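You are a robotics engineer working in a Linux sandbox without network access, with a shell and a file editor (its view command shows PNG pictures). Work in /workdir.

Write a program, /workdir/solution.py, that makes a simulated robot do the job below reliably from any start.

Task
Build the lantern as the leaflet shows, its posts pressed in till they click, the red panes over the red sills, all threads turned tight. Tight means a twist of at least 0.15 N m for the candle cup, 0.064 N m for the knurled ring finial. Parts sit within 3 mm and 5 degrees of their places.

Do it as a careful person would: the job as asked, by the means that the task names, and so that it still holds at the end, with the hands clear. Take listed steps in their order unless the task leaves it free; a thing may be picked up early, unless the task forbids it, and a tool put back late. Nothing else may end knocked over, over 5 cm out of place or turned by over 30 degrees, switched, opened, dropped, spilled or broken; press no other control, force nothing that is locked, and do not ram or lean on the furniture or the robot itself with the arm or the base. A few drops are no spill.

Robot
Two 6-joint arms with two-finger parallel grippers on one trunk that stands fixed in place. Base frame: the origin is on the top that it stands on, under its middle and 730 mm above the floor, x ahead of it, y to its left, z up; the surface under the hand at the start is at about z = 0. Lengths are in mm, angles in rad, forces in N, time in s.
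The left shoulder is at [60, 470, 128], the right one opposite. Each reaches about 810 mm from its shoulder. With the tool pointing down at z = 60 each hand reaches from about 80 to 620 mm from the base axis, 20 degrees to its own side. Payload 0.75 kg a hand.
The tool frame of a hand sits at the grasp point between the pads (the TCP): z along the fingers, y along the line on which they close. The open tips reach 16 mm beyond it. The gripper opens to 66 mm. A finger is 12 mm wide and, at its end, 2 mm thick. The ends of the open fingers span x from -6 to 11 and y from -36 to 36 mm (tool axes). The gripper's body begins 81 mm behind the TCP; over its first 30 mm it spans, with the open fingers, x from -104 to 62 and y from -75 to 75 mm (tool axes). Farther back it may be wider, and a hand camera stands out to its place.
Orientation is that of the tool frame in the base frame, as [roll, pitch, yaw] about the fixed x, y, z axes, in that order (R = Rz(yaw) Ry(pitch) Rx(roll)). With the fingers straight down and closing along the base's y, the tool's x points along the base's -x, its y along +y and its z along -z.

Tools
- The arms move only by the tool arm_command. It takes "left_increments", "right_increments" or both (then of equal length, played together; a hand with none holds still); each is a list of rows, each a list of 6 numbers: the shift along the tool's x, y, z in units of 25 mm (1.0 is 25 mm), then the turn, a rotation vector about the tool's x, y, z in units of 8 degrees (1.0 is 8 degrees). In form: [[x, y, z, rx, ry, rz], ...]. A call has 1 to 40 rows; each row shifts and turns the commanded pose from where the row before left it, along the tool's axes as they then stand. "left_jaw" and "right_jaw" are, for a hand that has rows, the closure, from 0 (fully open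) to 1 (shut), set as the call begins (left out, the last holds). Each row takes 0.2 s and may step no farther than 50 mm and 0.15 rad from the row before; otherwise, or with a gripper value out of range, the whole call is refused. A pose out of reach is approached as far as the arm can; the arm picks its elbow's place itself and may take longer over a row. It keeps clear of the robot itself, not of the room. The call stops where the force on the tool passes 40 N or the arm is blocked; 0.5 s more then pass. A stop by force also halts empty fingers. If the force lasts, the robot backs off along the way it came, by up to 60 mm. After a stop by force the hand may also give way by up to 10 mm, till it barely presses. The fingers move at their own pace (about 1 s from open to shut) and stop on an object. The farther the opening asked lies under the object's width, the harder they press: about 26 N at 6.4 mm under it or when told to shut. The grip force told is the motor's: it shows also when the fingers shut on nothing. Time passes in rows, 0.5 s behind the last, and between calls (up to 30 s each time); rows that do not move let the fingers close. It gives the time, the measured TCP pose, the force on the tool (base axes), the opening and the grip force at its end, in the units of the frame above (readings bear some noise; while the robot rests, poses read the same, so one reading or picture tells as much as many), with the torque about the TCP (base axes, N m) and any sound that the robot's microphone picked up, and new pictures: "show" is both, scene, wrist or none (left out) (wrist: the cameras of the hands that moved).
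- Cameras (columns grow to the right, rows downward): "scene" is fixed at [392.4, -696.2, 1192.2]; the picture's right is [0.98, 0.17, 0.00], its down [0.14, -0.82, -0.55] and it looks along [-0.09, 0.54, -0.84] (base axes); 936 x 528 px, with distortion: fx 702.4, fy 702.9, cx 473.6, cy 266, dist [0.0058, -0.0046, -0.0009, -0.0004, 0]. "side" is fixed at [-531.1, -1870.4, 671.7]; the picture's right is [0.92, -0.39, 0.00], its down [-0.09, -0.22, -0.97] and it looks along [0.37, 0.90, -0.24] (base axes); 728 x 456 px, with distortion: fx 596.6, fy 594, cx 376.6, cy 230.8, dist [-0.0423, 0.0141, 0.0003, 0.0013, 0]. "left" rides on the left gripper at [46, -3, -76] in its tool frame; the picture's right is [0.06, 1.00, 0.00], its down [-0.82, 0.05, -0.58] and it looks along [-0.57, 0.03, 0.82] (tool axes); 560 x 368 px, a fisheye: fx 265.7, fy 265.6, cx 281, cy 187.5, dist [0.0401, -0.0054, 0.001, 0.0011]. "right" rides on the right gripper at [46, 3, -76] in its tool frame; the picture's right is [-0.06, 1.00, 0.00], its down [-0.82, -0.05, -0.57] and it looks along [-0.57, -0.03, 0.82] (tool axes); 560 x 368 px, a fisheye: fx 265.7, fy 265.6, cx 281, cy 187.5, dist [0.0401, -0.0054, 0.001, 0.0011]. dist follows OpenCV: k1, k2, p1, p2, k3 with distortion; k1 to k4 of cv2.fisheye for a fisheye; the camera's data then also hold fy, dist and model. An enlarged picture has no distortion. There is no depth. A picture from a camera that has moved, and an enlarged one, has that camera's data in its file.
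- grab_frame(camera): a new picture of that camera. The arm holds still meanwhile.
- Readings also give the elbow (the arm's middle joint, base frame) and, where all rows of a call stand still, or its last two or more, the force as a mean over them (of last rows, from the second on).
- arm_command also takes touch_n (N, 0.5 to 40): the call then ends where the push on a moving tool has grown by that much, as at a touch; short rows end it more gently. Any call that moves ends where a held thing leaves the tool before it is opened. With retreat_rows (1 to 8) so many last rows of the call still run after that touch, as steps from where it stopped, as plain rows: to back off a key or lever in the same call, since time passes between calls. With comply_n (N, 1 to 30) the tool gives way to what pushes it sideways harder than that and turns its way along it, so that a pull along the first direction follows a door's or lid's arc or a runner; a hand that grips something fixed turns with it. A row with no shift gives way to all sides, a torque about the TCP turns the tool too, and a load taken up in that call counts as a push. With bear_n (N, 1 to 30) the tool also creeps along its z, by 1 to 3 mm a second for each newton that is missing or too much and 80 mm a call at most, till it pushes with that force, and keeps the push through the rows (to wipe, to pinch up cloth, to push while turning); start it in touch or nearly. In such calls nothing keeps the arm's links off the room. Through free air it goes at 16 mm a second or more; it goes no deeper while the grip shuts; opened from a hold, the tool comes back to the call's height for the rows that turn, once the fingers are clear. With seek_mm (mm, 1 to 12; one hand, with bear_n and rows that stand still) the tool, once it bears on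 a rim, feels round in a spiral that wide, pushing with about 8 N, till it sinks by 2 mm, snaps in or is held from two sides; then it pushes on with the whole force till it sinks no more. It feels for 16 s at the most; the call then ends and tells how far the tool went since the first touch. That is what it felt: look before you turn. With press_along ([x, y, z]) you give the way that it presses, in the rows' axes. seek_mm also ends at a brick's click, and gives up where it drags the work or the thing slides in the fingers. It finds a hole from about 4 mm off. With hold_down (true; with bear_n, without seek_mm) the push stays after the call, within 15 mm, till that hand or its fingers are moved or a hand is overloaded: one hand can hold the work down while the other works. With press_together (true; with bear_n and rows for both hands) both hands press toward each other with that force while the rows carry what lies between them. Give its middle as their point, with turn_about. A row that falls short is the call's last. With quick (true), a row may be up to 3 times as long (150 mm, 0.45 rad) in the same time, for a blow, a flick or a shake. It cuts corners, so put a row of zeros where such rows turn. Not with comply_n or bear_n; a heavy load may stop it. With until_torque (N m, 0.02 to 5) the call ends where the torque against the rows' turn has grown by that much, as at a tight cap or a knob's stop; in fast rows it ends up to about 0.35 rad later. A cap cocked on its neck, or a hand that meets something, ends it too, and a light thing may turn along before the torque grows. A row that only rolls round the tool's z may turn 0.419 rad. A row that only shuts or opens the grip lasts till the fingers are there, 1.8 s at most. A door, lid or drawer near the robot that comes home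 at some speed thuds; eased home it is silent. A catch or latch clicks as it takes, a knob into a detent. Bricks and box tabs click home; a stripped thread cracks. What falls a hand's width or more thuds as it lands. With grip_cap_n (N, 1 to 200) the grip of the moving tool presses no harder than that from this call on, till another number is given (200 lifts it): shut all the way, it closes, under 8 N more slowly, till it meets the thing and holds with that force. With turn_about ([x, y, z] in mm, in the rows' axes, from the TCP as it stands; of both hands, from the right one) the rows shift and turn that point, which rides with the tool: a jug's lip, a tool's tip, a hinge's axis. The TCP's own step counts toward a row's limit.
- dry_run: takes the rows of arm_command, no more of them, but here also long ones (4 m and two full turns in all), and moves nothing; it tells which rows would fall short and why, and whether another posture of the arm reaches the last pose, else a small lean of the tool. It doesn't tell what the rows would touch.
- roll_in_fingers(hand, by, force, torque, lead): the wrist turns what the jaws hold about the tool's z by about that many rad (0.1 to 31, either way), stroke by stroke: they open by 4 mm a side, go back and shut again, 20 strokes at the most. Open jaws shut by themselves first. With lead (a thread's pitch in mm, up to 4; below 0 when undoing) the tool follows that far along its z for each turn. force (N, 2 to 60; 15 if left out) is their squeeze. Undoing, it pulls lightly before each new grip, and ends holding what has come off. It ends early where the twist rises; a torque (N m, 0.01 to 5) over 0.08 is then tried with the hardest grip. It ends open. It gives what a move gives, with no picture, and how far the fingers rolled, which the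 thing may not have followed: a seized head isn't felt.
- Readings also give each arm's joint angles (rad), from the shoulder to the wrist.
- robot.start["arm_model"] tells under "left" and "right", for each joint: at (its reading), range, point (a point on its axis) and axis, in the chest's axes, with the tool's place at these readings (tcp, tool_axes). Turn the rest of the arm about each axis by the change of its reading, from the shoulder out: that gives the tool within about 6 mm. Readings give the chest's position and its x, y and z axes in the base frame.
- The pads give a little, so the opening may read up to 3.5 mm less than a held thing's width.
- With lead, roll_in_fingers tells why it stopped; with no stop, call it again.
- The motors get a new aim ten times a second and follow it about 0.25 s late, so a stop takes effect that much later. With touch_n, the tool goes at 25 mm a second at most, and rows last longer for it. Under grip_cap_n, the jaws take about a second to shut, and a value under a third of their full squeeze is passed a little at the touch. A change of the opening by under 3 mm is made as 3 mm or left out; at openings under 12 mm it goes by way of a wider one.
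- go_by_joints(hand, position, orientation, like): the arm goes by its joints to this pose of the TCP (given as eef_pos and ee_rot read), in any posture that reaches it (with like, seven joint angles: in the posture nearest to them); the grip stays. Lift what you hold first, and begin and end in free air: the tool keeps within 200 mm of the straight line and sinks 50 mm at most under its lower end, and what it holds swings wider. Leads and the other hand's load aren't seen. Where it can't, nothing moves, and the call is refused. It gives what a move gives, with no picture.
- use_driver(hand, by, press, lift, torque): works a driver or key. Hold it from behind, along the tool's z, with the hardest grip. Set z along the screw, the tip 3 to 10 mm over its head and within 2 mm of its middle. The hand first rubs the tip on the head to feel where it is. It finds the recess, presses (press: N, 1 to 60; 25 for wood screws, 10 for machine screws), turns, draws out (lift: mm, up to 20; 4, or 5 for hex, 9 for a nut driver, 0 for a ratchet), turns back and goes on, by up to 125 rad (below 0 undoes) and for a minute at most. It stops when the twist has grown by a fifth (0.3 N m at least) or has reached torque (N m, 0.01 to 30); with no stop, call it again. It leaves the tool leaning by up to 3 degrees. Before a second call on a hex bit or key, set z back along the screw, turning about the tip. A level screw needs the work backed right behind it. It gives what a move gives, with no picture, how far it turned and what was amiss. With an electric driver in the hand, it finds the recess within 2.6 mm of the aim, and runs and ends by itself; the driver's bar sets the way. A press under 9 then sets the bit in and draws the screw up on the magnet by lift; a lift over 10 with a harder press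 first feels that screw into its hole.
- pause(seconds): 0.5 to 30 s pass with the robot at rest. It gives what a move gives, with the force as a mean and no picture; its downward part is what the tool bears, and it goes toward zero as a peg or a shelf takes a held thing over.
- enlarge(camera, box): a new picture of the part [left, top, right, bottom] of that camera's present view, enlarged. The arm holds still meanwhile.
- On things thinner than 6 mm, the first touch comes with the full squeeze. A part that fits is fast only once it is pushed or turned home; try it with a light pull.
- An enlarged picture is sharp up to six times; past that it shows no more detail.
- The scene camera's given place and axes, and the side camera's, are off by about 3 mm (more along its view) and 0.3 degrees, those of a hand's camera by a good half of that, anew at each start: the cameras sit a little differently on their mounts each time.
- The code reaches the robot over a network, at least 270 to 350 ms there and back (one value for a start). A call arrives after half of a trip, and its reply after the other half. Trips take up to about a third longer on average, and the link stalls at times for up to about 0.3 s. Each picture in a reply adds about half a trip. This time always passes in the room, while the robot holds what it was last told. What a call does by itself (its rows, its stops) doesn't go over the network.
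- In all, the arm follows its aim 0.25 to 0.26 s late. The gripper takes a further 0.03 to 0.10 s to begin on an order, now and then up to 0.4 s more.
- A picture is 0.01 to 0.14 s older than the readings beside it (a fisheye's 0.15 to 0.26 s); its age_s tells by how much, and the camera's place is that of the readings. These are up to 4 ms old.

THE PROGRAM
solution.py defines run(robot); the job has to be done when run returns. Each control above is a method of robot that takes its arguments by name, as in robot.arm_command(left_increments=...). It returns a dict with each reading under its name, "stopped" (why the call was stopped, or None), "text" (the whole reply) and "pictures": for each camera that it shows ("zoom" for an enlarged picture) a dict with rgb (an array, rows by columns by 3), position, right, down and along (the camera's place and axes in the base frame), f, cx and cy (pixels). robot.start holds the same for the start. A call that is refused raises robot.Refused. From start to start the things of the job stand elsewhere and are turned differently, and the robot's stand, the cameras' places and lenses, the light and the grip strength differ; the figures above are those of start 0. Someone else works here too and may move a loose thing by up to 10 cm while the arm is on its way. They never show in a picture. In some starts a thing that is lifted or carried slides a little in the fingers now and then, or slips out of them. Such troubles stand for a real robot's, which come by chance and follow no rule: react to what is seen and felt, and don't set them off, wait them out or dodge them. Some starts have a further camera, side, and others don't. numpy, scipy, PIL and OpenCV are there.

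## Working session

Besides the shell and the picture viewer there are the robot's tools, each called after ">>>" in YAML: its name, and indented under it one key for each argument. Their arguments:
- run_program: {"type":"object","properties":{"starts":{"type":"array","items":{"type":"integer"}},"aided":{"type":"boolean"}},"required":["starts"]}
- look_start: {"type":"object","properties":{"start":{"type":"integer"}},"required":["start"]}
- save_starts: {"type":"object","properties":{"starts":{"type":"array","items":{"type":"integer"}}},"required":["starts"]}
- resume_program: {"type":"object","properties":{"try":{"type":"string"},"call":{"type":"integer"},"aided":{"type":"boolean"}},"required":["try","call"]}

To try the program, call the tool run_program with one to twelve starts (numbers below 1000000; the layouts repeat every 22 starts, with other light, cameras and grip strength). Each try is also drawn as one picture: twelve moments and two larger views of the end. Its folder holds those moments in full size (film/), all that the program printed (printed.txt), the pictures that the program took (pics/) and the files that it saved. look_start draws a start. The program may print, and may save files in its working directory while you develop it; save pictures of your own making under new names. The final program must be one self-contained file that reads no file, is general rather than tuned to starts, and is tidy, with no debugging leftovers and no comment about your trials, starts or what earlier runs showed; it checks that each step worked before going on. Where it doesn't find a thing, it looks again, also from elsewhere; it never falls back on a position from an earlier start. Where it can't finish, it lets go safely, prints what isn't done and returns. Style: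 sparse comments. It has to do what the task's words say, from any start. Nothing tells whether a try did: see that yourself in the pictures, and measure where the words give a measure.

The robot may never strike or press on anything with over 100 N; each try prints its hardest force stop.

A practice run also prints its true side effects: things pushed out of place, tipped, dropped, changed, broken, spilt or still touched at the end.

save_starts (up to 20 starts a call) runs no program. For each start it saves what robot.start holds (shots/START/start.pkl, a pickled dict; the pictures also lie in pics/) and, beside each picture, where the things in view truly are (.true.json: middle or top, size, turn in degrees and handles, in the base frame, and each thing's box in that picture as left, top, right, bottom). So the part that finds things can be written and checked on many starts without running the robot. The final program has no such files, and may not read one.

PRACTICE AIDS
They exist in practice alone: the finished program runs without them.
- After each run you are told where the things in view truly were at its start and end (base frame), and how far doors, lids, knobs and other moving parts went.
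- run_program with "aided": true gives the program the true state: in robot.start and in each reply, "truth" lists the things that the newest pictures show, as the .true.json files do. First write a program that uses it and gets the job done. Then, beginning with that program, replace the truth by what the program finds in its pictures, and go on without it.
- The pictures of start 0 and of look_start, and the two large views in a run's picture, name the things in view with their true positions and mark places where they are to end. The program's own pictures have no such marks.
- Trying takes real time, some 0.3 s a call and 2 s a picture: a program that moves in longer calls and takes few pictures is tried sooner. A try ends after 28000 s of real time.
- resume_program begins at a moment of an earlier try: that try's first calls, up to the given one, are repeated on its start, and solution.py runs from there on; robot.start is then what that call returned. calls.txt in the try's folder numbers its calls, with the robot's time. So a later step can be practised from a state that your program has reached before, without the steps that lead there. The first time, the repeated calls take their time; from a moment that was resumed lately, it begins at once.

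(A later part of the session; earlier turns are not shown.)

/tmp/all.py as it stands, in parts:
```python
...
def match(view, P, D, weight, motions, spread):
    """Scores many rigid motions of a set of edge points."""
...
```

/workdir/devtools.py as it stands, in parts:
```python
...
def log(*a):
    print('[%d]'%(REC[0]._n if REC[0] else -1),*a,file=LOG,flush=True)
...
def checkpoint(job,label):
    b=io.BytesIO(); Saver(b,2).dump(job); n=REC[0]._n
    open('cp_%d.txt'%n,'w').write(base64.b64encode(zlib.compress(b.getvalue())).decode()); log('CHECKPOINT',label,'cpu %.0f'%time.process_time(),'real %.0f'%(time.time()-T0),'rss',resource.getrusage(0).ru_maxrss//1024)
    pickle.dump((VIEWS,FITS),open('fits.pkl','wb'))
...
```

>>> run_program:
  starts: [34,35,36,37,38,39,40,45,46,47,50,51]

```text
start 34: the program ran to its end; ended at 2323 s after 1013 calls; force stops 0; side effects: la finial is still touched; picture: runs/018_start34/film.png
truly, at the start (base frame, mm): red glass pane middle [222.0, -141.0, 60.0], turned -92.0 degrees; brass flower panel middle [220.0, -231.0, 60.0], turned -92.0 degrees; red glass pane middle [297.0, -143.0, 60.0], turned -92.0 degrees; brass flower panel middle [294.0, -233.0, 60.0], turned -92.0 degrees; red glass pane middle [372.0, -145.0, 60.0], turned -92.0 degrees; brass flower panel middle [369.0, -235.0, 60.0], turned -92.0 degrees; pillar candle middle [148.0, -300.0, 33.0], turned -132.0 degrees; crown ring middle [403.0, 232.0, 15.0], turned -92.0 degrees; lantern dome middle [419.0, 481.0, 54.0], turned -47.0 degrees; fluted post middle [209.0, 225.0, 73.0], turned -92.0 degrees; fluted post middle [211.0, 285.0, 73.0], turned -92.0 degrees; fluted post middle [213.0, 345.0, 73.0], turned -92.0 degrees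; fluted post middle [274.0, 223.0, 73.0], turned -92.0 degrees; fluted post middle [276.0, 283.0, 73.0], turned -92.0 degrees; fluted post middle [278.0, 343.0, 73.0], turned -92.0 degrees; candle cup middle [262.0, 456.0, 25.0], turned 18.0 degrees
truly, at the end (base frame, mm): red glass pane middle [351.0, 110.0, 85.0], turned -33.0 degrees; brass flower panel middle [287.0, 11.0, 85.0], turned -33.0 degrees; red glass pane middle [346.0, 8.0, 85.0], turned -153.0 degrees; brass flower panel middle [378.0, 58.0, 85.0], turned -93.0 degrees; red glass pane middle [261.0, 64.0, 85.0], turned -93.0 degrees; brass flower panel middle [292.0, 113.0, 85.0], turned -152.0 degrees; pillar candle middle [319.0, 61.0, 56.0], turned -29.0 degrees; crown ring middle [319.0, 61.0, 141.0], turned -93.0 degrees; lantern dome middle [319.0, 61.0, 185.0], turned -95.0 degrees; fluted post middle [380.0, 92.0, 82.0], turned -33.0 degrees; fluted post middle [262.0, 98.0, 82.0], turned -33.0 degrees; fluted post middle [323.0, 129.0, 82.0], turned -33.0 degrees; fluted post middle [316.0, -7.0, 82.0], turned -153.0 degrees; fluted post middle [259.0, 30.0, 82.0], turned -93.0 degrees; fluted post middle [376.0, 24.0, 82.0], turned -93.0 degrees; candle cup middle [319.0, 61.0, 34.0], turned -44.0 degrees
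OK [] 16 790:finial is not where it was
increments': rows[:count].tolist()}, **options))
              ~~~~~~~~~~~~~~~~~~~~~~^^^^^^^^^^^^^^^^^^^^^^^^^^^^^^^^^^^^^^^^^^^^^^^^^^^^^^^^^^^^^^^^^
  File "solution.py", line 1990, in g
    if t-T0>LIMIT: raise TimeoutError('time')
                   ^^^^^^^^^^^^^^^^^^^^^^^^^^
TimeoutError: time

start 35: the program ran to its end; ended at 2289 s after 1054 calls; force stops 0; side effects: none; picture: runs/018_start35/film.png
truly, at the start (base frame, mm): red glass pane middle [254.0, -123.0, 60.0], turned -92.0 degrees; brass flower panel middle [251.0, -213.0, 60.0], turned -92.0 degrees; red glass pane middle [329.0, -126.0, 60.0], turned -92.0 degrees; brass flower panel middle [326.0, -216.0, 60.0], turned -92.0 degrees; red glass pane middle [404.0, -128.0, 60.0], turned -92.0 degrees; brass flower panel middle [401.0, -218.0, 60.0], turned -92.0 degrees; pillar candle middle [201.0, -219.0, 33.0], turned 31.0 degrees; crown ring middle [436.0, 249.0, 15.0], turned -92.0 degrees; lantern dome middle [486.0, 440.0, 57.0], turned 62.0 degrees; fluted post middle [243.0, 242.0, 73.0], turned -92.0 degrees; fluted post middle [245.0, 302.0, 73.0], turned -92.0 degrees; fluted post middle [247.0, 362.0, 73.0], turned -92.0 degrees; fluted post middle [308.0, 240.0, 73.0], turned -92.0 degrees; fluted post middle [310.0, 300.0, 73.0], turned -92.0 degrees; fluted post middle [312.0, 360.0, 73.0], turned -92.0 degrees; candle cup middle [268.0, 501.0, 15.0], turned -112.0 degrees
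truly, at the end (base frame, mm): red glass pane middle [384.0, 124.0, 85.0], turned -34.0 degrees; brass flower panel middle [318.0, 26.0, 85.0], turned -34.0 degrees; red glass pane middle [378.0, 22.0, 85.0], turned -154.0 degrees; brass flower panel middle [410.0, 72.0, 85.0], turned -94.0 degrees; red glass pane middle [292.0, 79.0, 85.0], turned -94.0 degrees; brass flower panel middle [325.0, 128.0, 85.0], turned -154.0 degrees; pillar candle middle [351.0, 75.0, 56.0], turned 42.0 degrees; crown ring middle [351.0, 75.0, 141.0], turned -95.0 degrees; lantern dome middle [351.0, 75.0, 185.0], turned 23.0 degrees; fluted post middle [356.0, 143.0, 82.0], turned -94.0 degrees; fluted post middle [295.0, 113.0, 82.0], turned -35.0 degrees; fluted post middle [290.0, 45.0, 82.0], turned -93.0 degrees; fluted post middle [412.0, 105.0, 82.0], turned -155.0 degrees; fluted post middle [347.0, 7.0, 82.0], turned -154.0 degrees; fluted post middle [408.0, 37.0, 82.0], turned -154.0 degrees; candle cup middle [351.0, 75.0, 34.0], turned 114.0 degrees
OK [] 17

start 36: the program ran to its end; ended at 2400 s after 1085 calls; force stops 0; side effects: la dome is still touched; la finial is still touched; picture: runs/018_start36/film.png
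truly, at the start (base frame, mm): red glass pane middle [251.0, -193.0, 60.0], turned -93.0 degrees; brass flower panel middle [247.0, -283.0, 60.0], turned -93.0 degrees; red glass pane middle [326.0, -197.0, 60.0], turned -93.0 degrees; brass flower panel middle [322.0, -287.0, 60.0], turned -93.0 degrees; red glass pane middle [401.0, -200.0, 60.0], turned -93.0 degrees; brass flower panel middle [397.0, -290.0, 60.0], turned -93.0 degrees; pillar candle middle [177.0, -339.0, 33.0], turned -163.0 degrees; crown ring middle [438.0, 176.0, 15.0], turned -93.0 degrees; lantern dome middle [479.0, 387.0, 57.0], turned 107.0 degrees; fluted post middle [244.0, 172.0, 73.0], turned -93.0 degrees; fluted post middle [247.0, 232.0, 73.0], turned -93.0 degrees; fluted post middle [250.0, 292.0, 73.0], turned -93.0 degrees; fluted post middle [309.0, 169.0, 73.0], turned -93.0 degrees; fluted post middle [312.0, 229.0, 73.0], turned -93.0 degrees; fluted post middle [315.0, 289.0, 73.0], turned -93.0 degrees; candle cup middle [186.0, 306.0, 15.0], turned -167.0 degrees
truly, at the end (base frame, mm): red glass pane middle [383.0, 54.0, 85.0], turned -36.0 degrees; brass flower panel middle [315.0, -42.0, 85.0], turned 145.0 degrees; red glass pane middle [373.0, -48.0, 85.0], turned -155.0 degrees; brass flower panel middle [408.0, 1.0, 85.0], turned -96.0 degrees; red glass pane middle [290.0, 12.0, 85.0], turned -95.0 degrees; brass flower panel middle [325.0, 60.0, 85.0], turned -156.0 degrees; pillar candle middle [349.0, 5.0, 56.0], turned -124.0 degrees; crown ring middle [349.0, 5.0, 141.0], turned -35.0 degrees; lantern dome middle [329.0, -350.0, 221.0], turned 61.0 degrees; fluted post middle [287.0, -22.0, 82.0], turned 143.0 degrees; fluted post middle [355.0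, 74.0, 82.0], turned 146.0 degrees; fluted post middle [293.0, 46.0, 82.0], turned 26.0 degrees; fluted post middle [404.0, -33.0, 82.0], turned -156.0 degrees; fluted post middle [411.0, 35.0, 82.0], turned -35.0 degrees; fluted post middle [342.0, -61.0, 82.0], turned -36.0 degrees; candle cup middle [349.0, 6.0, 34.0], turned 8.0 degrees
FAILED ['finial'] 17 992:finial cannot be seen at its place; 1004:finial cannot be seen at its place; 1026:finial cannot be seen at its place; 1037:finial cannot be seen at its place; 1061:finial cannot be seen at its place; 1072:finial cannot be seen at its place

start 37: the program ran to its end; ended at 2694 s after 1182 calls; force stops 0; side effects: la finial is still touched; picture: runs/018_start37/film.png
truly, at the start (base frame, mm): red glass pane middle [297.0, -142.0, 60.0], turned -88.0 degrees; brass flower panel middle [301.0, -232.0, 60.0], turned -88.0 degrees; red glass pane middle [372.0, -139.0, 60.0], turned -88.0 degrees; brass flower panel middle [376.0, -229.0, 60.0], turned -88.0 degrees; red glass pane middle [447.0, -137.0, 60.0], turned -88.0 degrees; brass flower panel middle [451.0, -227.0, 60.0], turned -88.0 degrees; pillar candle middle [189.0, -333.0, 18.0], turned -86.0 degrees; crown ring middle [453.0, 242.0, 15.0], turned -88.0 degrees; lantern dome middle [489.0, 422.0, 57.0], turned -23.0 degrees; fluted post middle [260.0, 222.0, 73.0], turned -88.0 degrees; fluted post middle [258.0, 282.0, 73.0], turned -88.0 degrees; fluted post middle [256.0, 342.0, 73.0], turned -88.0 degrees; fluted post middle [325.0, 224.0, 73.0], turned -88.0 degrees; fluted post middle [323.0, 284.0, 73.0], turned -88.0 degrees; fluted post middle [321.0, 344.0, 73.0], turned -88.0 degrees; candle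 cup middle [139.0, 311.0, 15.0], turned 123.0 degrees
truly, at the end (base frame, mm): red glass pane middle [384.0, 10.0, 85.0], turned -5.0 degrees; brass flower panel middle [394.0, 126.0, 85.0], turned -5.0 degrees; brass flower panel middle [437.0, 35.0, 85.0], turned -125.0 degrees; red glass pane middle [341.0, 101.0, 85.0], turned -125.0 degrees; brass flower panel middle [336.0, 43.0, 85.0], turned -65.0 degrees; pillar candle middle [389.0, 67.0, 56.0], turned 83.0 degrees; crown ring middle [388.0, 68.0, 141.0], turned -65.0 degrees; lantern dome middle [388.0, 68.0, 185.0], turned -67.0 degrees; fluted post middle [428.0, 123.0, 82.0], turned -4.0 degrees; fluted post middle [321.0, 74.0, 82.0], turned -4.0 degrees; fluted post middle [360.0, 129.0, 82.0], turned -4.0 degrees; fluted post middle [418.0, 6.0, 82.0], turned -66.0 degrees; fluted post middle [457.0, 62.0, 82.0], turned -65.0 degrees; fluted post middle [350.0, 12.0, 82.0], turned -65.0 degrees; candle cup middle [389.0, 68.0, 34.0], turned -153.0 degrees; knurled ring finial middle [388.0, 68.0, 247.0], turned -24.0 degrees
OK [] 16 232:candle cup does not sit in its place; 258:candle cup is not where it was; 282:candle cup is not where it was; 308:candle cup is not where it was
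increments': rows[:count].tolist()}, **options))
              ~~~~~~~~~~~~~~~~~~~~~~^^^^^^^^^^^^^^^^^^^^^^^^^^^^^^^^^^^^^^^^^^^^^^^^^^^^^^^^^^^^^^^^^
  File "solution.py", line 1990, in g
    if t-T0>LIMIT: raise TimeoutError('time')
                   ^^^^^^^^^^^^^^^^^^^^^^^^^^
TimeoutError: time

start 38: the program ran to its end; ended at 2539 s after 1084 calls; force stops 0; side effects: none; picture: runs/018_start38/film.png
truly, at the start (base frame, mm): red glass pane middle [253.0, -121.0, 60.0], turned -89.0 degrees; brass flower panel middle [255.0, -211.0, 60.0], turned -89.0 degrees; red glass pane middle [328.0, -119.0, 60.0], turned -89.0 degrees; brass flower panel middle [330.0, -209.0, 60.0], turned -89.0 degrees; red glass pane middle [403.0, -117.0, 60.0], turned -89.0 degrees; brass flower panel middle [405.0, -207.0, 60.0], turned -89.0 degrees; pillar candle middle [216.0, -209.0, 33.0], turned 146.0 degrees; crown ring middle [413.0, 261.0, 15.0], turned -89.0 degrees; lantern dome middle [458.0, 509.0, 53.0], turned -52.0 degrees; fluted post middle [220.0, 244.0, 73.0], turned -89.0 degrees; fluted post middle [219.0, 304.0, 73.0], turned -89.0 degrees; fluted post middle [217.0, 364.0, 73.0], turned -89.0 degrees; fluted post middle [285.0, 245.0, 73.0], turned -89.0 degrees; fluted post middle [284.0, 305.0, 73.0], turned -89.0 degrees; fluted post middle [282.0, 365.0, 73.0], turned -89.0 degrees; candle cup middle [220.0, 471.0, 25.0], turned 39.0 degrees
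truly, at the end (base frame, mm): red glass pane middle [370.0, 132.0, 85.0], turned -30.0 degrees; brass flower panel middle [310.0, 30.0, 85.0], turned -30.0 degrees; red glass pane middle [281.0, 81.0, 85.0], turned -90.0 degrees; red glass pane middle [369.0, 29.0, 85.0], turned -150.0 degrees; brass flower panel middle [399.0, 81.0, 85.0], turned -90.0 degrees; pillar candle middle [340.0, 81.0, 56.0], turned 180.0 degrees; crown ring middle [340.0, 81.0, 141.0], turned -90.0 degrees; lantern dome middle [340.0, 81.0, 185.0], turned -150.0 degrees; fluted post middle [281.0, 47.0, 82.0], turned -30.0 degrees; fluted post middle [340.0, 149.0, 82.0], turned -30.0 degrees; fluted post middle [281.0, 115.0, 82.0], turned -30.0 degrees; fluted post middle [399.0, 47.0, 82.0], turned -92.0 degrees; fluted post middle [340.0, 13.0, 82.0], turned -90.0 degrees; fluted post middle [399.0, 115.0, 82.0], turned -91.0 degrees; candle cup middle [340.0, 81.0, 34.0], turned -20.0 degrees; knurled ring finial middle [146.0, 190.0, 11.0], turned -95.0 degrees
FAILED ['finial'] 17 804:finial cannot be seen at its place; 822:finial cannot be seen at its place; 841:left arm was stopped in row 6 (left hand): held thing left tool; commanded pose is now measured one; 918:finial is nowhere to be seen; 1004:finial is nowhere to be seen; 1082:finial is nowhere to be seen

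start 39: the program ran to its end; ended at 1943 s after 769 calls; force stops 0; side effects: none; picture: runs/018_start39/film.png
truly, at the start (base frame, mm): red glass pane middle [272.0, -150.0, 60.0], turned -91.0 degrees; brass flower panel middle [270.0, -240.0, 60.0], turned -91.0 degrees; red glass pane middle [347.0, -151.0, 60.0], turned -91.0 degrees; brass flower panel middle [345.0, -241.0, 60.0], turned -91.0 degrees; red glass pane middle [422.0, -152.0, 60.0], turned -91.0 degrees; brass flower panel middle [420.0, -242.0, 60.0], turned -91.0 degrees; pillar candle middle [142.0, -186.0, 18.0], turned 89.0 degrees; crown ring middle [447.0, 226.0, 15.0], turned -91.0 degrees; lantern dome middle [471.0, 421.0, 57.0], turned -158.0 degrees; fluted post middle [254.0, 216.0, 73.0], turned -91.0 degrees; fluted post middle [255.0, 276.0, 73.0], turned -91.0 degrees; fluted post middle [256.0, 336.0, 73.0], turned -91.0 degrees; fluted post middle [319.0, 215.0, 73.0], turned -91.0 degrees; fluted post middle [320.0, 275.0, 73.0], turned -91.0 degrees; fluted post middle [321.0, 335.0, 73.0], turned -91.0 degrees; candle cup middle [210.0, 429.0, 25.0], turned -56.0 degrees
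truly, at the end (base frame, mm): red glass pane middle [400.0, 101.0, 85.0], turned -35.0 degrees; brass flower panel middle [332.0, 4.0, 85.0], turned -35.0 degrees; red glass pane middle [391.0, -1.0, 85.0], turned -155.0 degrees; brass flower panel middle [425.0, 48.0, 85.0], turned -95.0 degrees; red glass pane middle [308.0, 58.0, 85.0], turned -95.0 degrees; brass flower panel middle [341.0, 106.0, 85.0], turned -155.0 degrees; pillar candle middle [366.0, 53.0, 56.0], turned -61.0 degrees; crown ring middle [366.0, 53.0, 141.0], turned -95.0 degrees; lantern dome middle [366.0, 52.0, 185.0], turned 145.0 degrees; fluted post middle [305.0, 23.0, 82.0], turned -34.0 degrees; fluted post middle [371.0, 120.0, 82.0], turned -33.0 degrees; fluted post middle [310.0, 91.0, 82.0], turned -33.0 degrees; fluted post middle [422.0, 14.0, 82.0], turned -95.0 degrees; fluted post middle [361.0, -15.0, 82.0], turned -94.0 degrees; fluted post middle [427.0, 82.0, 82.0], turned -92.0 degrees; candle cup middle [366.0, 53.0, 34.0], turned 139.0 degrees
FAILED ['finial'] 17 758:no way to grip finial; 761:no way to grip finial; 764:no way to grip finial; 765:no way to grip finial; 766:no way to grip finial; 767:no way to grip finial

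start 40: the program ran to its end; ended at 2361 s after 1063 calls; force stops 0; side effects: none; picture: runs/018_start40/film.png
truly, at the start (base frame, mm): red glass pane middle [235.0, -162.0, 60.0], turned -98.0 degrees; brass flower panel middle [222.0, -251.0, 60.0], turned -98.0 degrees; red glass pane middle [309.0, -173.0, 60.0], turned -98.0 degrees; brass flower panel middle [297.0, -262.0, 60.0], turned -98.0 degrees; red glass pane middle [384.0, -184.0, 60.0], turned -98.0 degrees; brass flower panel middle [371.0, -273.0, 60.0], turned -98.0 degrees; pillar candle middle [148.0, -358.0, 33.0], turned -75.0 degrees; crown ring middle [457.0, 188.0, 15.0], turned -98.0 degrees; lantern dome middle [468.0, 411.0, 57.0], turned 149.0 degrees; fluted post middle [264.0, 202.0, 73.0], turned -98.0 degrees; fluted post middle [273.0, 262.0, 73.0], turned -98.0 degrees; fluted post middle [281.0, 321.0, 73.0], turned -98.0 degrees; fluted post middle [328.0, 193.0, 73.0], turned -98.0 degrees; fluted post middle [337.0, 252.0, 73.0], turned -98.0 degrees; fluted post middle [346.0, 312.0, 73.0], turned -98.0 degrees; candle cup middle [164.0, 226.0, 15.0], turned 169.0 degrees
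truly, at the end (base frame, mm): red glass pane middle [391.0, 68.0, 85.0], turned -39.0 degrees; brass flower panel middle [412.0, 13.0, 85.0], turned -99.0 degrees; red glass pane middle [296.0, 32.0, 85.0], turned -99.0 degrees; brass flower panel middle [333.0, 78.0, 85.0], turned -159.0 degrees; red glass pane middle [375.0, -33.0, 85.0], turned -159.0 degrees; brass flower panel middle [316.0, -23.0, 85.0], turned -39.0 degrees; pillar candle middle [354.0, 23.0, 56.0], turned 95.0 degrees; crown ring middle [354.0, 24.0, 141.0], turned 141.0 degrees; lantern dome middle [354.0, 24.0, 185.0], turned 80.0 degrees; fluted post middle [406.0, -20.0, 82.0], turned -100.0 degrees; fluted post middle [290.0, -1.0, 82.0], turned -99.0 degrees; fluted post middle [417.0, 47.0, 82.0], turned -98.0 degrees; fluted post middle [301.0, 66.0, 82.0], turned -99.0 degrees; fluted post middle [365.0, 90.0, 82.0], turned -99.0 degrees; fluted post middle [343.0, -44.0, 82.0], turned -160.0 degrees; candle cup middle [354.0, 23.0, 34.0], turned 171.0 degrees
OK [] 16 
increments': rows[:count].tolist()}, **options))
              ~~~~~~~~~~~~~~~~~~~~~~^^^^^^^^^^^^^^^^^^^^^^^^^^^^^^^^^^^^^^^^^^^^^^^^^^^^^^^^^^^^^^^^^
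  File "solution.py", line 1990, in g
    if t-T0>LIMIT: raise TimeoutError('time')
                   ^^^^^^^^^^^^^^^^^^^^^^^^^^
TimeoutError: time

start 45: the program ran to its end; ended at 2953 s after 1207 calls; force stops 1, the hardest at 40 N; side effects: none; picture: runs/018_start45/film.png
truly, at the start (base frame, mm): red glass pane middle [289.0, -181.0, 60.0], turned -91.0 degrees; brass flower panel middle [288.0, -271.0, 60.0], turned -91.0 degrees; red glass pane middle [364.0, -182.0, 60.0], turned -91.0 degrees; brass flower panel middle [363.0, -272.0, 60.0], turned -91.0 degrees; red glass pane middle [439.0, -183.0, 60.0], turned -91.0 degrees; brass flower panel middle [438.0, -273.0, 60.0], turned -91.0 degrees; pillar candle middle [230.0, -428.0, 18.0], turned 177.0 degrees; crown ring middle [464.0, 194.0, 15.0], turned -91.0 degrees; lantern dome middle [510.0, 395.0, 57.0], turned -47.0 degrees; fluted post middle [271.0, 184.0, 73.0], turned -91.0 degrees; fluted post middle [272.0, 244.0, 73.0], turned -91.0 degrees; fluted post middle [273.0, 304.0, 73.0], turned -91.0 degrees; fluted post middle [336.0, 183.0, 73.0], turned -91.0 degrees; fluted post middle [337.0, 243.0, 73.0], turned -91.0 degrees; fluted post middle [337.0, 303.0, 73.0], turned -91.0 degrees; candle cup middle [256.0, 443.0, 15.0], turned -81.0 degrees
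truly, at the end (base frame, mm): red glass pane middle [411.0, 65.0, 85.0], turned -30.0 degrees; brass flower panel middle [352.0, -38.0, 85.0], turned -29.0 degrees; red glass pane middle [412.0, -37.0, 85.0], turned -149.0 degrees; brass flower panel middle [440.0, 14.0, 85.0], turned -89.0 degrees; red glass pane middle [323.0, 13.0, 85.0], turned -89.0 degrees; brass flower panel middle [352.0, 64.0, 85.0], turned -149.0 degrees; pillar candle middle [381.0, 13.0, 56.0], turned 135.0 degrees; crown ring middle [382.0, 14.0, 141.0], turned -29.0 degrees; lantern dome middle [235.0, -41.0, 57.0], turned -18.0 degrees; fluted post middle [382.0, -55.0, 82.0], turned 151.0 degrees; fluted post middle [381.0, 81.0, 82.0], turned 151.0 degrees; fluted post middle [322.0, 47.0, 82.0], turned -30.0 degrees; fluted post middle [441.0, -20.0, 82.0], turned -149.0 degrees; fluted post middle [323.0, -21.0, 82.0], turned -29.0 degrees; fluted post middle [440.0, 48.0, 82.0], turned -29.0 degrees; candle cup middle [382.0, 13.0, 34.0], turned -124.0 degrees
FAILED ['finial'] 17 300:candle is not where it was; 891:finial cannot be seen at its place; 903:finial cannot be seen at its place; 987:finial is nowhere to be seen; 1055:finial is nowhere to be seen; 1130:finial is nowhere to be seen; 1205:finial is nowhere to be seen

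start 46: the program ran to its end; ended at 2278 s after 1028 calls; force stops 0; side effects: la finial is still touched; picture: runs/018_start46/film.png
truly, at the start (base frame, mm): red glass pane middle [270.0, -135.0, 60.0], turned -92.0 degrees; brass flower panel middle [266.0, -225.0, 60.0], turned -92.0 degrees; red glass pane middle [345.0, -138.0, 60.0], turned -92.0 degrees; brass flower panel middle [341.0, -228.0, 60.0], turned -92.0 degrees; red glass pane middle [420.0, -141.0, 60.0], turned -92.0 degrees; brass flower panel middle [416.0, -231.0, 60.0], turned -92.0 degrees; pillar candle middle [135.0, -329.0, 18.0], turned 90.0 degrees; crown ring middle [454.0, 236.0, 15.0], turned -92.0 degrees; lantern dome middle [458.0, 479.0, 55.0], turned -13.0 degrees; fluted post middle [261.0, 231.0, 73.0], turned -92.0 degrees; fluted post middle [264.0, 291.0, 73.0], turned -92.0 degrees; fluted post middle [266.0, 351.0, 73.0], turned -92.0 degrees; fluted post middle [326.0, 228.0, 73.0], turned -92.0 degrees; fluted post middle [328.0, 288.0, 73.0], turned -92.0 degrees; fluted post middle [331.0, 348.0, 73.0], turned -92.0 degrees; candle cup middle [216.0, 492.0, 15.0], turned 153.0 degrees
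truly, at the end (base frame, mm): red glass pane middle [406.0, 108.0, 85.0], turned -35.0 degrees; brass flower panel middle [338.0, 12.0, 85.0], turned -35.0 degrees; red glass pane middle [396.0, 6.0, 85.0], turned -156.0 degrees; brass flower panel middle [431.0, 54.0, 85.0], turned -95.0 degrees; red glass pane middle [314.0, 66.0, 85.0], turned -96.0 degrees; brass flower panel middle [347.0, 114.0, 85.0], turned -156.0 degrees; pillar candle middle [372.0, 60.0, 56.0], turned 94.0 degrees; crown ring middle [372.0, 60.0, 141.0], turned -96.0 degrees; lantern dome middle [372.0, 60.0, 185.0], turned -98.0 degrees; fluted post middle [317.0, 100.0, 82.0], turned -34.0 degrees; fluted post middle [379.0, 128.0, 82.0], turned -36.0 degrees; fluted post middle [427.0, 20.0, 82.0], turned -96.0 degrees; fluted post middle [434.0, 88.0, 82.0], turned -96.0 degrees; fluted post middle [310.0, 32.0, 82.0], turned -156.0 degrees; fluted post middle [365.0, -8.0, 82.0], turned -94.0 degrees; candle cup middle [372.0, 60.0, 34.0], turned 72.0 degrees
OK [] 16 
increments': rows[:count].tolist()}, **options))
              ~~~~~~~~~~~~~~~~~~~~~~^^^^^^^^^^^^^^^^^^^^^^^^^^^^^^^^^^^^^^^^^^^^^^^^^^^^^^^^^^^^^^^^^
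  File "solution.py", line 1990, in g
    if t-T0>LIMIT: raise TimeoutError('time')
                   ^^^^^^^^^^^^^^^^^^^^^^^^^^
TimeoutError: time

start 47: the program ran to its end; ended at 2645 s after 1170 calls; force stops 0; side effects: la finial is still touched; picture: runs/018_start47/film.png
truly, at the start (base frame, mm): red glass pane middle [260.0, -203.0, 60.0], turned -98.0 degrees; brass flower panel middle [247.0, -292.0, 60.0], turned -98.0 degrees; red glass pane middle [334.0, -214.0, 60.0], turned -98.0 degrees; brass flower panel middle [322.0, -303.0, 60.0], turned -98.0 degrees; red glass pane middle [408.0, -224.0, 60.0], turned -98.0 degrees; brass flower panel middle [396.0, -313.0, 60.0], turned -98.0 degrees; pillar candle middle [195.0, -441.0, 23.0], turned -121.0 degrees; crown ring middle [480.0, 147.0, 15.0], turned -98.0 degrees; lantern dome middle [547.0, 385.0, 55.0], turned -33.0 degrees; fluted post middle [287.0, 161.0, 73.0], turned -98.0 degrees; fluted post middle [296.0, 221.0, 73.0], turned -98.0 degrees; fluted post middle [304.0, 280.0, 73.0], turned -98.0 degrees; fluted post middle [352.0, 152.0, 73.0], turned -98.0 degrees; fluted post middle [360.0, 212.0, 73.0], turned -98.0 degrees; fluted post middle [368.0, 271.0, 73.0], turned -98.0 degrees; candle cup middle [211.0, 464.0, 15.0], turned 100.0 degrees
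truly, at the end (base frame, mm): red glass pane middle [420.0, 32.0, 85.0], turned -41.0 degrees; brass flower panel middle [343.0, -57.0, 85.0], turned 140.0 degrees; red glass pane middle [401.0, -68.0, 85.0], turned -160.0 degrees; brass flower panel middle [439.0, -23.0, 85.0], turned -100.0 degrees; red glass pane middle [323.0, -2.0, 85.0], turned -100.0 degrees; brass flower panel middle [362.0, 43.0, 85.0], turned -161.0 degrees; pillar candle middle [381.0, -12.0, 56.0], turned -178.0 degrees; crown ring middle [382.0, -13.0, 141.0], turned -40.0 degrees; lantern dome middle [382.0, -14.0, 185.0], turned -100.0 degrees; fluted post middle [433.0, -57.0, 82.0], turned -100.0 degrees; fluted post middle [329.0, 32.0, 82.0], turned -40.0 degrees; fluted post middle [393.0, 54.0, 82.0], turned -40.0 degrees; fluted post middle [369.0, -79.0, 82.0], turned -101.0 degrees; fluted post middle [445.0, 10.0, 82.0], turned -160.0 degrees; fluted post middle [317.0, -35.0, 82.0], turned -100.0 degrees; candle cup middle [381.0, -12.0, 34.0], turned -91.0 degrees
OK [] 16 253:candle is not where it was; 393:left arm was stopped in row 7 (left hand): held thing left tool; commanded pose is now measured one; 881:crown ring cannot be put in as it is held; 885:crown ring cannot be put in as it is held; 905:left arm was stopped in row 7 (left hand): held thing left tool; commanded pose is now measured one
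increments': rows[:count].tolist()}, **options))
              ~~~~~~~~~~~~~~~~~~~~~~^^^^^^^^^^^^^^^^^^^^^^^^^^^^^^^^^^^^^^^^^^^^^^^^^^^^^^^^^^^^^^^^^
  File "solution.py", line 1990, in g
    if t-T0>LIMIT: raise TimeoutError('time')
                   ^^^^^^^^^^^^^^^^^^^^^^^^^^
TimeoutError: time

start 50: the program ran to its end; ended at 2137 s after 932 calls; force stops 0; side effects: la pane3 is still touched; picture: runs/018_start50/film.png
truly, at the start (base frame, mm): red glass pane middle [272.0, -171.0, 60.0], turned -88.0 degrees; brass flower panel middle [275.0, -261.0, 60.0], turned -88.0 degrees; red glass pane middle [347.0, -169.0, 60.0], turned -88.0 degrees; brass flower panel middle [350.0, -259.0, 60.0], turned -88.0 degrees; red glass pane middle [422.0, -166.0, 60.0], turned -88.0 degrees; brass flower panel middle [425.0, -256.0, 60.0], turned -88.0 degrees; pillar candle middle [152.0, -320.0, 18.0], turned 90.0 degrees; crown ring middle [429.0, 212.0, 15.0], turned -88.0 degrees; lantern dome middle [318.0, 447.0, 55.0], turned 126.0 degrees; fluted post middle [237.0, 193.0, 73.0], turned -88.0 degrees; fluted post middle [235.0, 253.0, 73.0], turned -88.0 degrees; fluted post middle [233.0, 312.0, 73.0], turned -88.0 degrees; fluted post middle [302.0, 195.0, 73.0], turned -88.0 degrees; fluted post middle [300.0, 255.0, 73.0], turned -88.0 degrees; fluted post middle [298.0, 315.0, 73.0], turned -88.0 degrees; candle cup middle [143.0, 327.0, 15.0], turned -12.0 degrees
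truly, at the end (base frame, mm): red glass pane middle [384.0, 83.0, 85.0], turned -28.0 degrees; brass flower panel middle [329.0, -21.0, 85.0], turned -28.0 degrees; red glass pane middle [297.0, 30.0, 85.0], turned -89.0 degrees; brass flower panel middle [326.0, -367.0, 222.0], turned -157.0 degrees; red glass pane middle [387.0, -18.0, 85.0], turned -148.0 degrees; brass flower panel middle [415.0, 34.0, 85.0], turned -88.0 degrees; pillar candle middle [152.0, -320.0, 18.0], turned 90.0 degrees; crown ring middle [429.0, 212.0, 15.0], turned -88.0 degrees; lantern dome middle [318.0, 447.0, 55.0], turned 126.0 degrees; fluted post middle [298.0, -4.0, 82.0], turned 152.0 degrees; fluted post middle [354.0, 100.0, 82.0], turned 31.0 degrees; fluted post middle [296.0, 64.0, 82.0], turned 31.0 degrees; fluted post middle [416.0, -1.0, 82.0], turned -28.0 degrees; fluted post middle [358.0, -36.0, 82.0], turned -28.0 degrees; fluted post middle [414.0, 67.0, 82.0], turned -28.0 degrees; candle cup middle [356.0, 32.0, 34.0], turned -55.0 degrees
FAILED ['candle', 'brass pane'] 13 249:right arm fell short; 257:right arm fell short; 263:right arm fell short; 269:right arm fell short; 275:right arm fell short; 281:right arm fell short; 674:right arm cannot reach there; 676:brass pane cannot be put in as it is held; 766:right arm cannot reach there; 768:brass pane cannot be put in as it is held; 797:brass pane cannot be put in as it is held; 799:brass pane cannot be put in as it is held

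start 51: the program ran to its end; ended at 2123 s after 988 calls; force stops 0; side effects: none; picture: runs/018_start51/film.png
truly, at the start (base frame, mm): red glass pane middle [273.0, -142.0, 60.0], turned -93.0 degrees; brass flower panel middle [268.0, -231.0, 60.0], turned -93.0 degrees; red glass pane middle [348.0, -146.0, 60.0], turned -93.0 degrees; brass flower panel middle [343.0, -236.0, 60.0], turned -93.0 degrees; red glass pane middle [423.0, -150.0, 60.0], turned -93.0 degrees; brass flower panel middle [418.0, -240.0, 60.0], turned -93.0 degrees; pillar candle middle [205.0, -374.0, 23.0], turned 59.0 degrees; crown ring middle [463.0, 227.0, 15.0], turned -93.0 degrees; lantern dome middle [507.0, 455.0, 57.0], turned 92.0 degrees; fluted post middle [270.0, 224.0, 73.0], turned -93.0 degrees; fluted post middle [273.0, 284.0, 73.0], turned -93.0 degrees; fluted post middle [276.0, 344.0, 73.0], turned -93.0 degrees; fluted post middle [335.0, 221.0, 73.0], turned -93.0 degrees; fluted post middle [338.0, 281.0, 73.0], turned -93.0 degrees; fluted post middle [341.0, 340.0, 73.0], turned -93.0 degrees; candle cup middle [220.0, 460.0, 18.0], turned 18.0 degrees
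truly, at the end (base frame, mm): red glass pane middle [408.0, 104.0, 85.0], turned -34.0 degrees; brass flower panel middle [343.0, 7.0, 85.0], turned -34.0 degrees; red glass pane middle [401.0, 3.0, 85.0], turned -154.0 degrees; brass flower panel middle [434.0, 53.0, 85.0], turned -94.0 degrees; red glass pane middle [317.0, 61.0, 85.0], turned -94.0 degrees; brass flower panel middle [349.0, 109.0, 85.0], turned -154.0 degrees; pillar candle middle [205.0, -374.0, 23.0], turned 59.0 degrees; crown ring middle [375.0, 56.0, 141.0], turned -35.0 degrees; lantern dome middle [375.0, 56.0, 185.0], turned 23.0 degrees; fluted post middle [314.0, 26.0, 82.0], turned -94.0 degrees; fluted post middle [370.0, -12.0, 82.0], turned -94.0 degrees; fluted post middle [319.0, 94.0, 82.0], turned -94.0 degrees; fluted post middle [380.0, 124.0, 82.0], turned -94.0 degrees; fluted post middle [436.0, 86.0, 82.0], turned -94.0 degrees; fluted post middle [432.0, 18.0, 82.0], turned -156.0 degrees; candle cup middle [218.0, 461.0, 18.0], turned 22.0 degrees
FAILED ['candle cup'] 17 47:no way to grip candle cup; 48:no way to grip candle cup; 49:no way to grip candle cup; 50:no way to grip candle cup; 51:no way to grip candle cup; 52:no way to grip candle cup
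```

```bash
cd /workdir; for r in 34 35 37 40 46 47; do echo "== $r: $(grep CHECKPOINT runs/018_start$r/log.txt | sed -E 's/CHECKPOINT //; s/ cpu / c/; s/ real / r/; s/ rss.*//' | tr '\n' ' ')"; done | cut -c1-620; grep -h CHECKPOINT runs/018*/log.txt | awk '{print $NF}' | sort -n | tail -1
```

```text
== 34: [75] survey c87 r509 [255] candle cup c97 r1961 [288] candle c103 r2110 [322] post c109 r2280 [359] post c115 r2452 [398] post c121 r2663 [427] post c127 r2806 [459] post c132 r2952 [490] post c137 r3098 [523] red pane c143 r3251 [554] brass pane c147 r3410 [581] red pane c153 r3542 [652] brass pane c161 r3811 [690] red pane c172 r4030 [736] brass pane c178 r4243 [762] crown ring c184 r4372 [788] dome c188 r4495 
== 35: [44] survey c50 r311 [217] candle cup c62 r1666 [245] candle c67 r1776 [277] post c73 r1946 [310] post c79 r2116 [343] post c84 r2276 [376] post c89 r2433 [407] post c95 r2564 [438] post c100 r2704 [489] red pane c108 r2933 [530] brass pane c113 r3116 [561] red pane c118 r3283 [655] brass pane c129 r3664 [688] red pane c137 r3833 [745] brass pane c145 r4108 [773] crown ring c150 r4221 [796] dome c155 r4328 [1052] finial c171 r8112 
== 37: [51] survey c67 r397 [343] candle cup c94 r2343 [391] candle c112 r2540 [479] post c128 r2945 [515] post c134 r3115 [565] post c142 r3359 [601] post c147 r3530 [636] post c152 r3665 [676] post c158 r3803 [714] brass pane c165 r4010 [749] red pane c170 r4178 [820] brass pane c184 r4522 [854] red pane c188 r4699 [907] brass pane c198 r4971 [943] red pane c208 r5206 [971] crown ring c214 r5329 [994] dome c218 r5425 
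== 40: [46] survey c54 r328 [220] candle cup c64 r1655 [245] candle c69 r1775 [297] post c79 r2060 [328] post c85 r2220 [360] post c90 r2368 [396] post c96 r2546 [426] post c102 r2683 [458] post c107 r2815 [539] red pane c120 r3177 [576] brass pane c126 r3362 [604] red pane c131 r3492 [639] brass pane c137 r3631 [669] red pane c144 r3761 [721] brass pane c151 r4026 [780] crown ring c163 r4265 [802] dome c168 r4387 
== 46: [65] survey c66 r439 [248] candle cup c76 r1800 [295] candle c97 r2029 [331] post c102 r2215 [365] post c107 r2392 [395] post c113 r2513 [428] post c119 r2650 [468] post c125 r2810 [504] post c130 r2961 [540] red pane c136 r3120 [574] brass pane c140 r3269 [613] red pane c145 r3465 [643] brass pane c150 r3606 [671] red pane c156 r3744 [718] brass pane c162 r3990 [742] crown ring c168 r4091 [770] dome c173 r4212 
== 47: [51] survey c56 r368 [251] candle cup c69 r1949 [299] candle c82 r2143 [345] post c90 r2420 [385] post c96 r2587 [437] post c107 r2835 [479] post c113 r3023 [521] post c119 r3216 [552] post c124 r3354 [603] red pane c130 r3553 [640] brass pane c136 r3708 [706] red pane c144 r3996 [779] brass pane c152 r4329 [830] red pane c163 r4642 [872] brass pane c170 r4844 [945] crown ring c187 r5125 [992] dome c196 r5361 
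223
```

View /workdir/runs/018_start35/film.png

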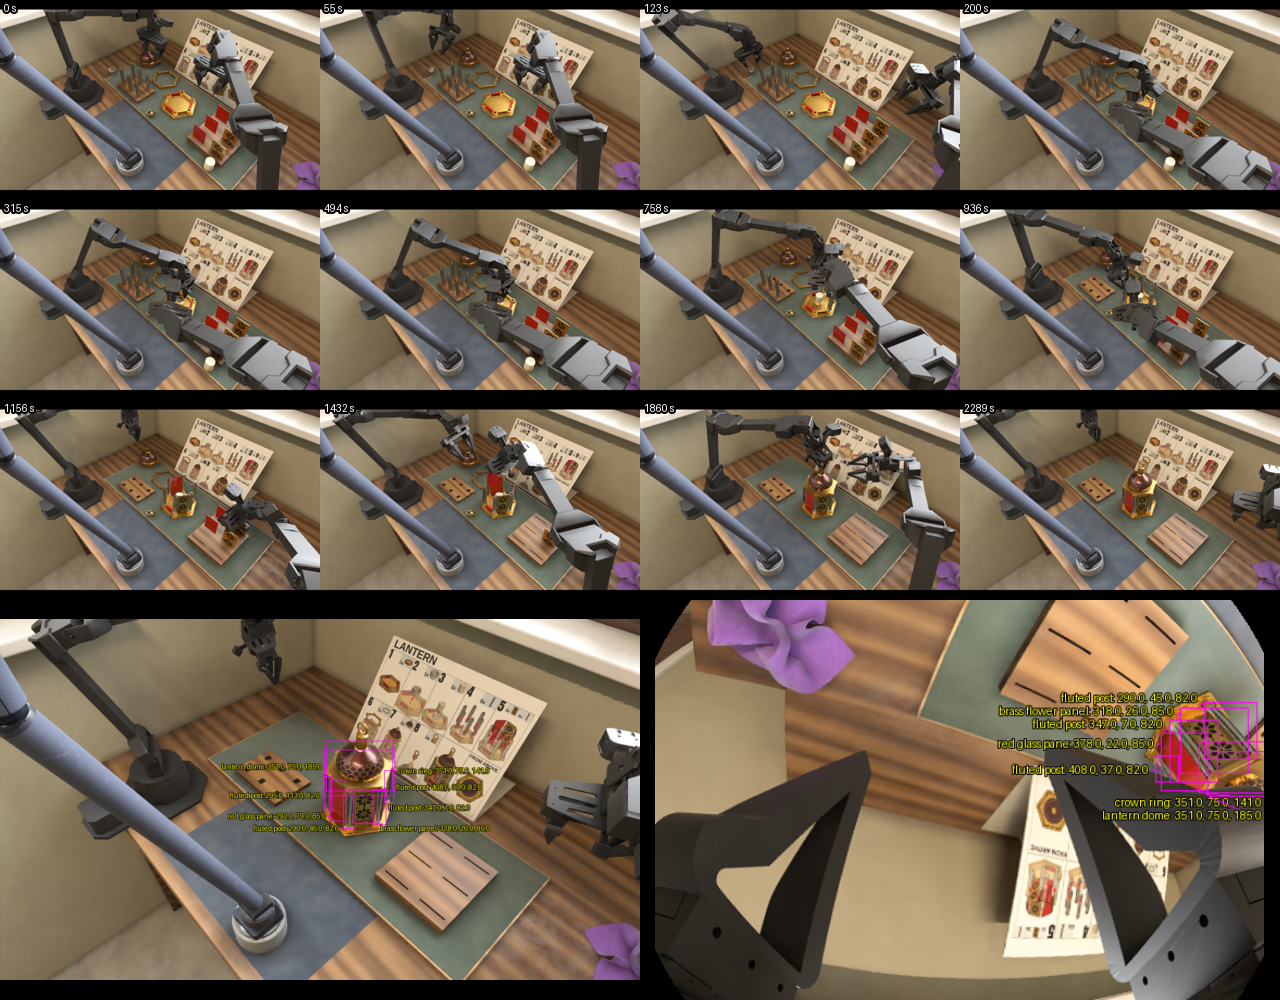

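```bash
cd /workdir && cat > sw.py <<'EOF'
import sys,re,glob
d=glob.glob('runs/%s*'%sys.argv[1])[0]; a,b=int(sys.argv[2]),int(sys.argv[3]); line=''
for l in open(d+'/log.txt'):
    m=re.match(r'\[(\d+)\] +(.*)',l)
    if not m or not a<=int(m[1])<=b: continue
    t=m[2].split()
    if t[0]=='=swing': line+=' '+t[1].replace('0.','.')
    elif t[0]=='=feel': line+='(%s)'%t[1].replace('0.','.')
    elif t[0]=='=measure': print(line); line='%s h=%s'%(m[1],t[1])
    elif t[0]=='=grip' and t[2]=='(0,': line+=' w'+t[-1]
    elif t[0]=='=stroke': line+=' -> %s/%s l%s lim %s'%(t[1],t[2],t[4],t[5].strip('[') or t[6])
    elif t[0] in('!','!!','=sight_in','=track'): line+=' |'+' '.join(t)[:90]
print(line)
EOF
python sw.py 018_start35 800 1060; echo; python sw.py 018_start35 50 220
```

```text
829 h=5.77 .04 .08 .02 .09 .06 .05 -.05
838 h=5.95 w24.6 .03 .03 .01 -.01 .05 .05 .08 .10 .11 -> 10/10 l20 lim 0.15 -.08
852 h=5.92 w25.0 -.06 .08 .04 .00 .06 .04 .10 .09 .13 -> 10/10 l20 lim 0.15 -.05
866 h=5.51 w23.7 .11 .08 -.03 .05 -.00 .06 .07 .08 .07 -> 10/10 l20 lim 0.15 -.05
879 h=4.98 w23.1 .04 .07 .02 -.00 .03 .10 .06 .09 .13 -> 10/10 l20 lim 0.15 -.06
893 h=4.64 w22.9 .08 .05 .04 .02 .02 .03 .11 .09 .08 -> 10/10 l20 lim 0.15 -.06
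909 h=4.10 w23.5 .04 .03 .07 .03 .03 .09 .06 .09 .07 -> 10/10 l20 lim 0.15 -.02
924 h=3.88 w24.8 .03 .06 .04 .03 .03 .03 .11 .10 .08 -> 10/10 l20 lim 0.15 -.09
937 h=3.50 w23.1 -.01 .06 .02 .04 .05 .09 .08 .11 .09 -> 10/10 l20 lim 0.15 -.10
951 h=3.09 w23.1 .06 .07 .04 .04 .04 .06 .06 .06 .13 -> 10/10 l20 lim 0.15 -.08
964 h=2.53 w23.5 .07 .03 .03 .01 .06 .10 .07 .11 .07 -> 10/10 l20 lim 0.15 -.06
977 h=2.18 w23.5 .07 .06 .04 .03 -.02 .06 .07 .09 .09 -> 10/10 l20 lim 0.15 -.07
991 h=1.57 w23.9 .05 -.00 .03 .05 .04 .09 .09 .10 .11 -> 10/10 l20 lim 0.15 -.04
1004 h=1.43 w24.6 .06 .06 .06 .06 .05 .04 .05 .09 .07 -> 10/10 l20 lim 0.15 .00
1017 h=0.69 w23.5 .05 .02 .05 .04 .00 .07 .07 .12 .08 -> 10/10 l20 lim 0.15 -.05
1030 h=0.41 w22.9 .07 .07 .03 .05 .12 .28(.29) -> 6/10 l20 lim 0.15 -.05
1043 h=0.53 w23.7 .26(.22) -> 1/10 l20 lim 0.15 |=sight_in finial True [-0.1 -0.1 0.4 0.1 0.5 -0. ] |=track [ 1.9 -0.4 0. 0. 0. -1.7]


72 h=3.87 -.01 .04 .00 .01 .04 .03 -.01
82 h=3.95 w42.8 .06 .07 .03 .07 .05 .06 .04 .06 .07 -.01 .06 .02 .03 .03 .02 .13 .03 -> 18/18 l0 lim 0.22 -.07
104 h=3.30 w42.8 .02 .01 .04 .05 .03 .06 .03 .05 .08 .05 .05 .04 .06 .03 -.00 .05 .03 -> 18/18 l0 lim 0.22 -.04
127 h=2.46 w42.6 .05 .05 .08 .08 .05 .05 .03 .06 .05 .07 .07 .06 .05 .05 .02 .06 .02 -> 18/18 l0 lim 0.22 -.05
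151 h=1.77 w41.6 .11 .04 .04 .07 .02 .05 .05 .05 .05 .03 .01 .02 .02 .05 .01 .04 .05 -> 18/18 l0 lim 0.22 -.05
174 h=0.99 w42.2 .03 .10 .04 .08 .04 .10 .03 -.00 .04 .05 .02 .05 .05 .05 .04 .05 .02 -> 18/18 l0 lim 0.22 -.05
196 h=0.21 w42.2 .01 .04 .08 .22 .55(.50) -> 5/18 l0 lim 0.22 -.04
208 h=-0.07 w42.8 .32(.32) -> 1/18 l0 lim 0.22 |=sight_in candle cup True [ 0.1 -0. 0.1 -0.2 -0.2 -0. ] |=track [ 1.9 -0.4 0. 0. 0. -1.7]
```

```bash
cd /workdir && python sw.py 018_start34 792 1060; echo; python sw.py 018_start40 805 1100; echo; python sw.py 018_start46 772 1100
```

```text
 |=track [-0.9 2.4 0. 0. 0. -1. ]
831 h=5.82 .06 .06 .01 .04 .06 .07 -.07
840 h=5.84 w22.7 .09 .06 .06 .05 .03 .06 .02 .07 .07 .11 -> 11/11 l20 lim 0.17 -.09
854 h=5.72 w23.8 .09 .03 .05 .03 .02 .03 .06 .07 .11 .08 -> 11/11 l20 lim 0.17 -.06
868 h=5.40 w22.9 .10 .09 .06 -.01 .04 .04 .07 .12 .09 .08 -> 11/11 l20 lim 0.17 -.05
882 h=5.10 w23.6 .06 .08 .09 .05 .02 .02 .06 .08 .07 .09 -> 11/11 l20 lim 0.17 -.09
898 h=4.78 w23.4 .08 .08 .05 .02 .06 .06 .04 .12 .09 .09 -> 11/11 l20 lim 0.17 -.07
914 h=4.48 w24.5 .09 .06 .08 .06 .01 .04 .02 .11 .08 .09 -> 11/11 l20 lim 0.17 -.07
931 h=4.17 w24.5 .05 .11 .09 .08 .01 .05 .06 .05 .06 .10 -> 11/11 l20 lim 0.17 -.10
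948 h=3.67 w23.6 .13 .09 .06 .07 .01 .02 .02 .09 .08 .05 -> 11/11 l20 lim 0.17 -.07
963 h=3.27 w23.0 .11 .03 .05 .06 .01 .03 .04 .08 .07 .09 -> 11/11 l20 lim 0.17 -.06
978 h=2.79 w23.8 .07 .10 .08 .03 .02 .05 .07 .05 .08 .08 -> 11/11 l20 lim 0.17 -.09
992 h=2.36 w22.9 .11 .07 .04 .02 .02 .02 .00 .07 .07 .09 -> 11/11 l20 lim 0.17 -.05
1006 h=1.57 w23.6 .03 .09 .05 .06 .04 -.01


828 h=6.29 .10 .08 .01 .08 .08 .11 -.16
837 h=6.30 w23.2 .12 .13 .07 .06 .05 .06 .09 .13 .16 -> 10/10 l40 lim 0.2 -.10
853 h=6.03 w23.2 .16 .11 .10 .06 .03 .04 .13 .09 .16 -> 10/10 l40 lim 0.2 -.18
868 h=5.74 w23.0 .13 .09 .08 .03 .03 .07 .10 .17 .18 -> 10/10 l40 lim 0.2 -.12
883 h=5.32 w23.2 .12 .11 .07 .06 .03 .04 .12 .11 .15 -> 10/10 l40 lim 0.2 -.15
899 h=4.98 w23.2 .12 .10 .10 .04 .04 .10 .14 .15 .15 -> 10/10 l40 lim 0.2 -.13
914 h=4.66 w23.0 .13 .08 .07 .01 .01 .07 .10 .06 .13 -> 10/10 l40 lim 0.2 -.14
930 h=4.23 w22.8 .14 .10 .10 .05 .06 .09 .14 .13 .13 -> 10/10 l40 lim 0.2 -.11
946 h=3.96 w23.2 .11 .12 .06 .05 .04 .12 .11 .12 .19 -> 10/10 l40 lim 0.2 -.11
961 h=3.57 w23.0 .15 .14 .08 .04 .05 .08 .11 .22(.21) -> 8/10 l40 lim 0.2 -.13
978 h=3.26 w23.0 .16 .12 .06 -.00 .03 .09 .13 .14 .14 -> 10/10 l40 lim 0.2 -.11
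994 h=2.86 w23.0 .14 .08 .11 .02 .06 .03 .12 .15 .17 -> 10/10 l40 lim 0.2 -.12
1009 h=2.46 w23.5 .12 .09 .13 .03 .02 .06 .14 .16 .12 -> 10/10 l40 lim 0.2 -.03
1025 h=2.15 w23.2 .18 .11 .13 .00 .03 .12 .11 .11 .12 -> 10/10 l40 lim 0.2 -.13
1038 h=1.80 w23.0 .12 .10 .06 .05 .05 .01 .09 .14 .12 -> 10/10 l40 lim 0.2 -.14
1052 h=1.57 w22.8 .14 .10 .10 .05 .04 .05 .12 .13 .15 -> 10/10 l40 lim 0.2


808 h=5.95 .00 .10 .01 .06 .10 .11 -.15
817 h=5.87 w22.7 .10 .11 .02 .01 .03 .09 .14 .15 .10 -> 10/10 l30 lim 0.12 -.07
830 h=5.67 w22.9 .13(.11) .11 .06 .04 .03 .08 .09 .11 .14 -> 10/10 l30 lim 0.12 -.11
846 h=5.41 w23.5 .10 .09 .05 .04 .03 .07 .11 .11 .11 -> 10/10 l30 lim 0.12 -.07
859 h=5.06 w24.9 .10 .06 .05 .03 -.01 .08 .07 .14 .09 -> 10/10 l30 lim 0.12 -.13
872 h=4.75 w23.5 .13(.09) .09 .05 .05 .05 .08 .12 .07 .17 -> 10/10 l30 lim 0.12 -.06
888 h=4.30 w22.9 .15(.10) .07 .06 .02 .03 .10 .10 .12 .14 -> 10/10 l30 lim 0.12 -.08
904 h=3.92 w22.9 .17(.12) -> 1/10 l30 lim 0.12 -.07
912 h=3.78 w23.8 .11 .07 .05 .02 .09 .09 .09 .15 .11 -> 10/10 l30 lim 0.12 -.10
925 h=3.37 w23.5 .12(.13) -> 1/10 l30 lim 0.12 -.09
933 h=3.23 w22.7 .13(.10) .16(.09) .08 .07 -.00 .06 .08 .11 .14 -> 10/10 l30 lim 0.12 -.11
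952 h=3.00 w23.1 .15(.10) .11 .09 .01 -.01 .04 .11 .11 .13 -> 10/10 l30 lim 0.12 -.09
968 h=2.59 w25.1 .10 .10 .08 .06 .02 .09 .08 .12 .13 -> 10/10 l30 lim 0.12 -.11
981 h=2.39 w23.5 .14(.12) .07 .09 .08 .05 .06 .09 .07 .10 -> 10/10 l30 lim 0.12 -.10
997 h=2.06 w22.9 .11 .11 .06 .04 .03 .04 .12 .10 .14 -> 10/10 l30 lim 0.12 -.11
1010 h=1.68 w22.7 .14(.12) .12 .06 .03 .05 .04 .09 .14 .12 -> 10/10 l30 lim 0.12 -.10
1026 h=1.39 w23.3 .12
```

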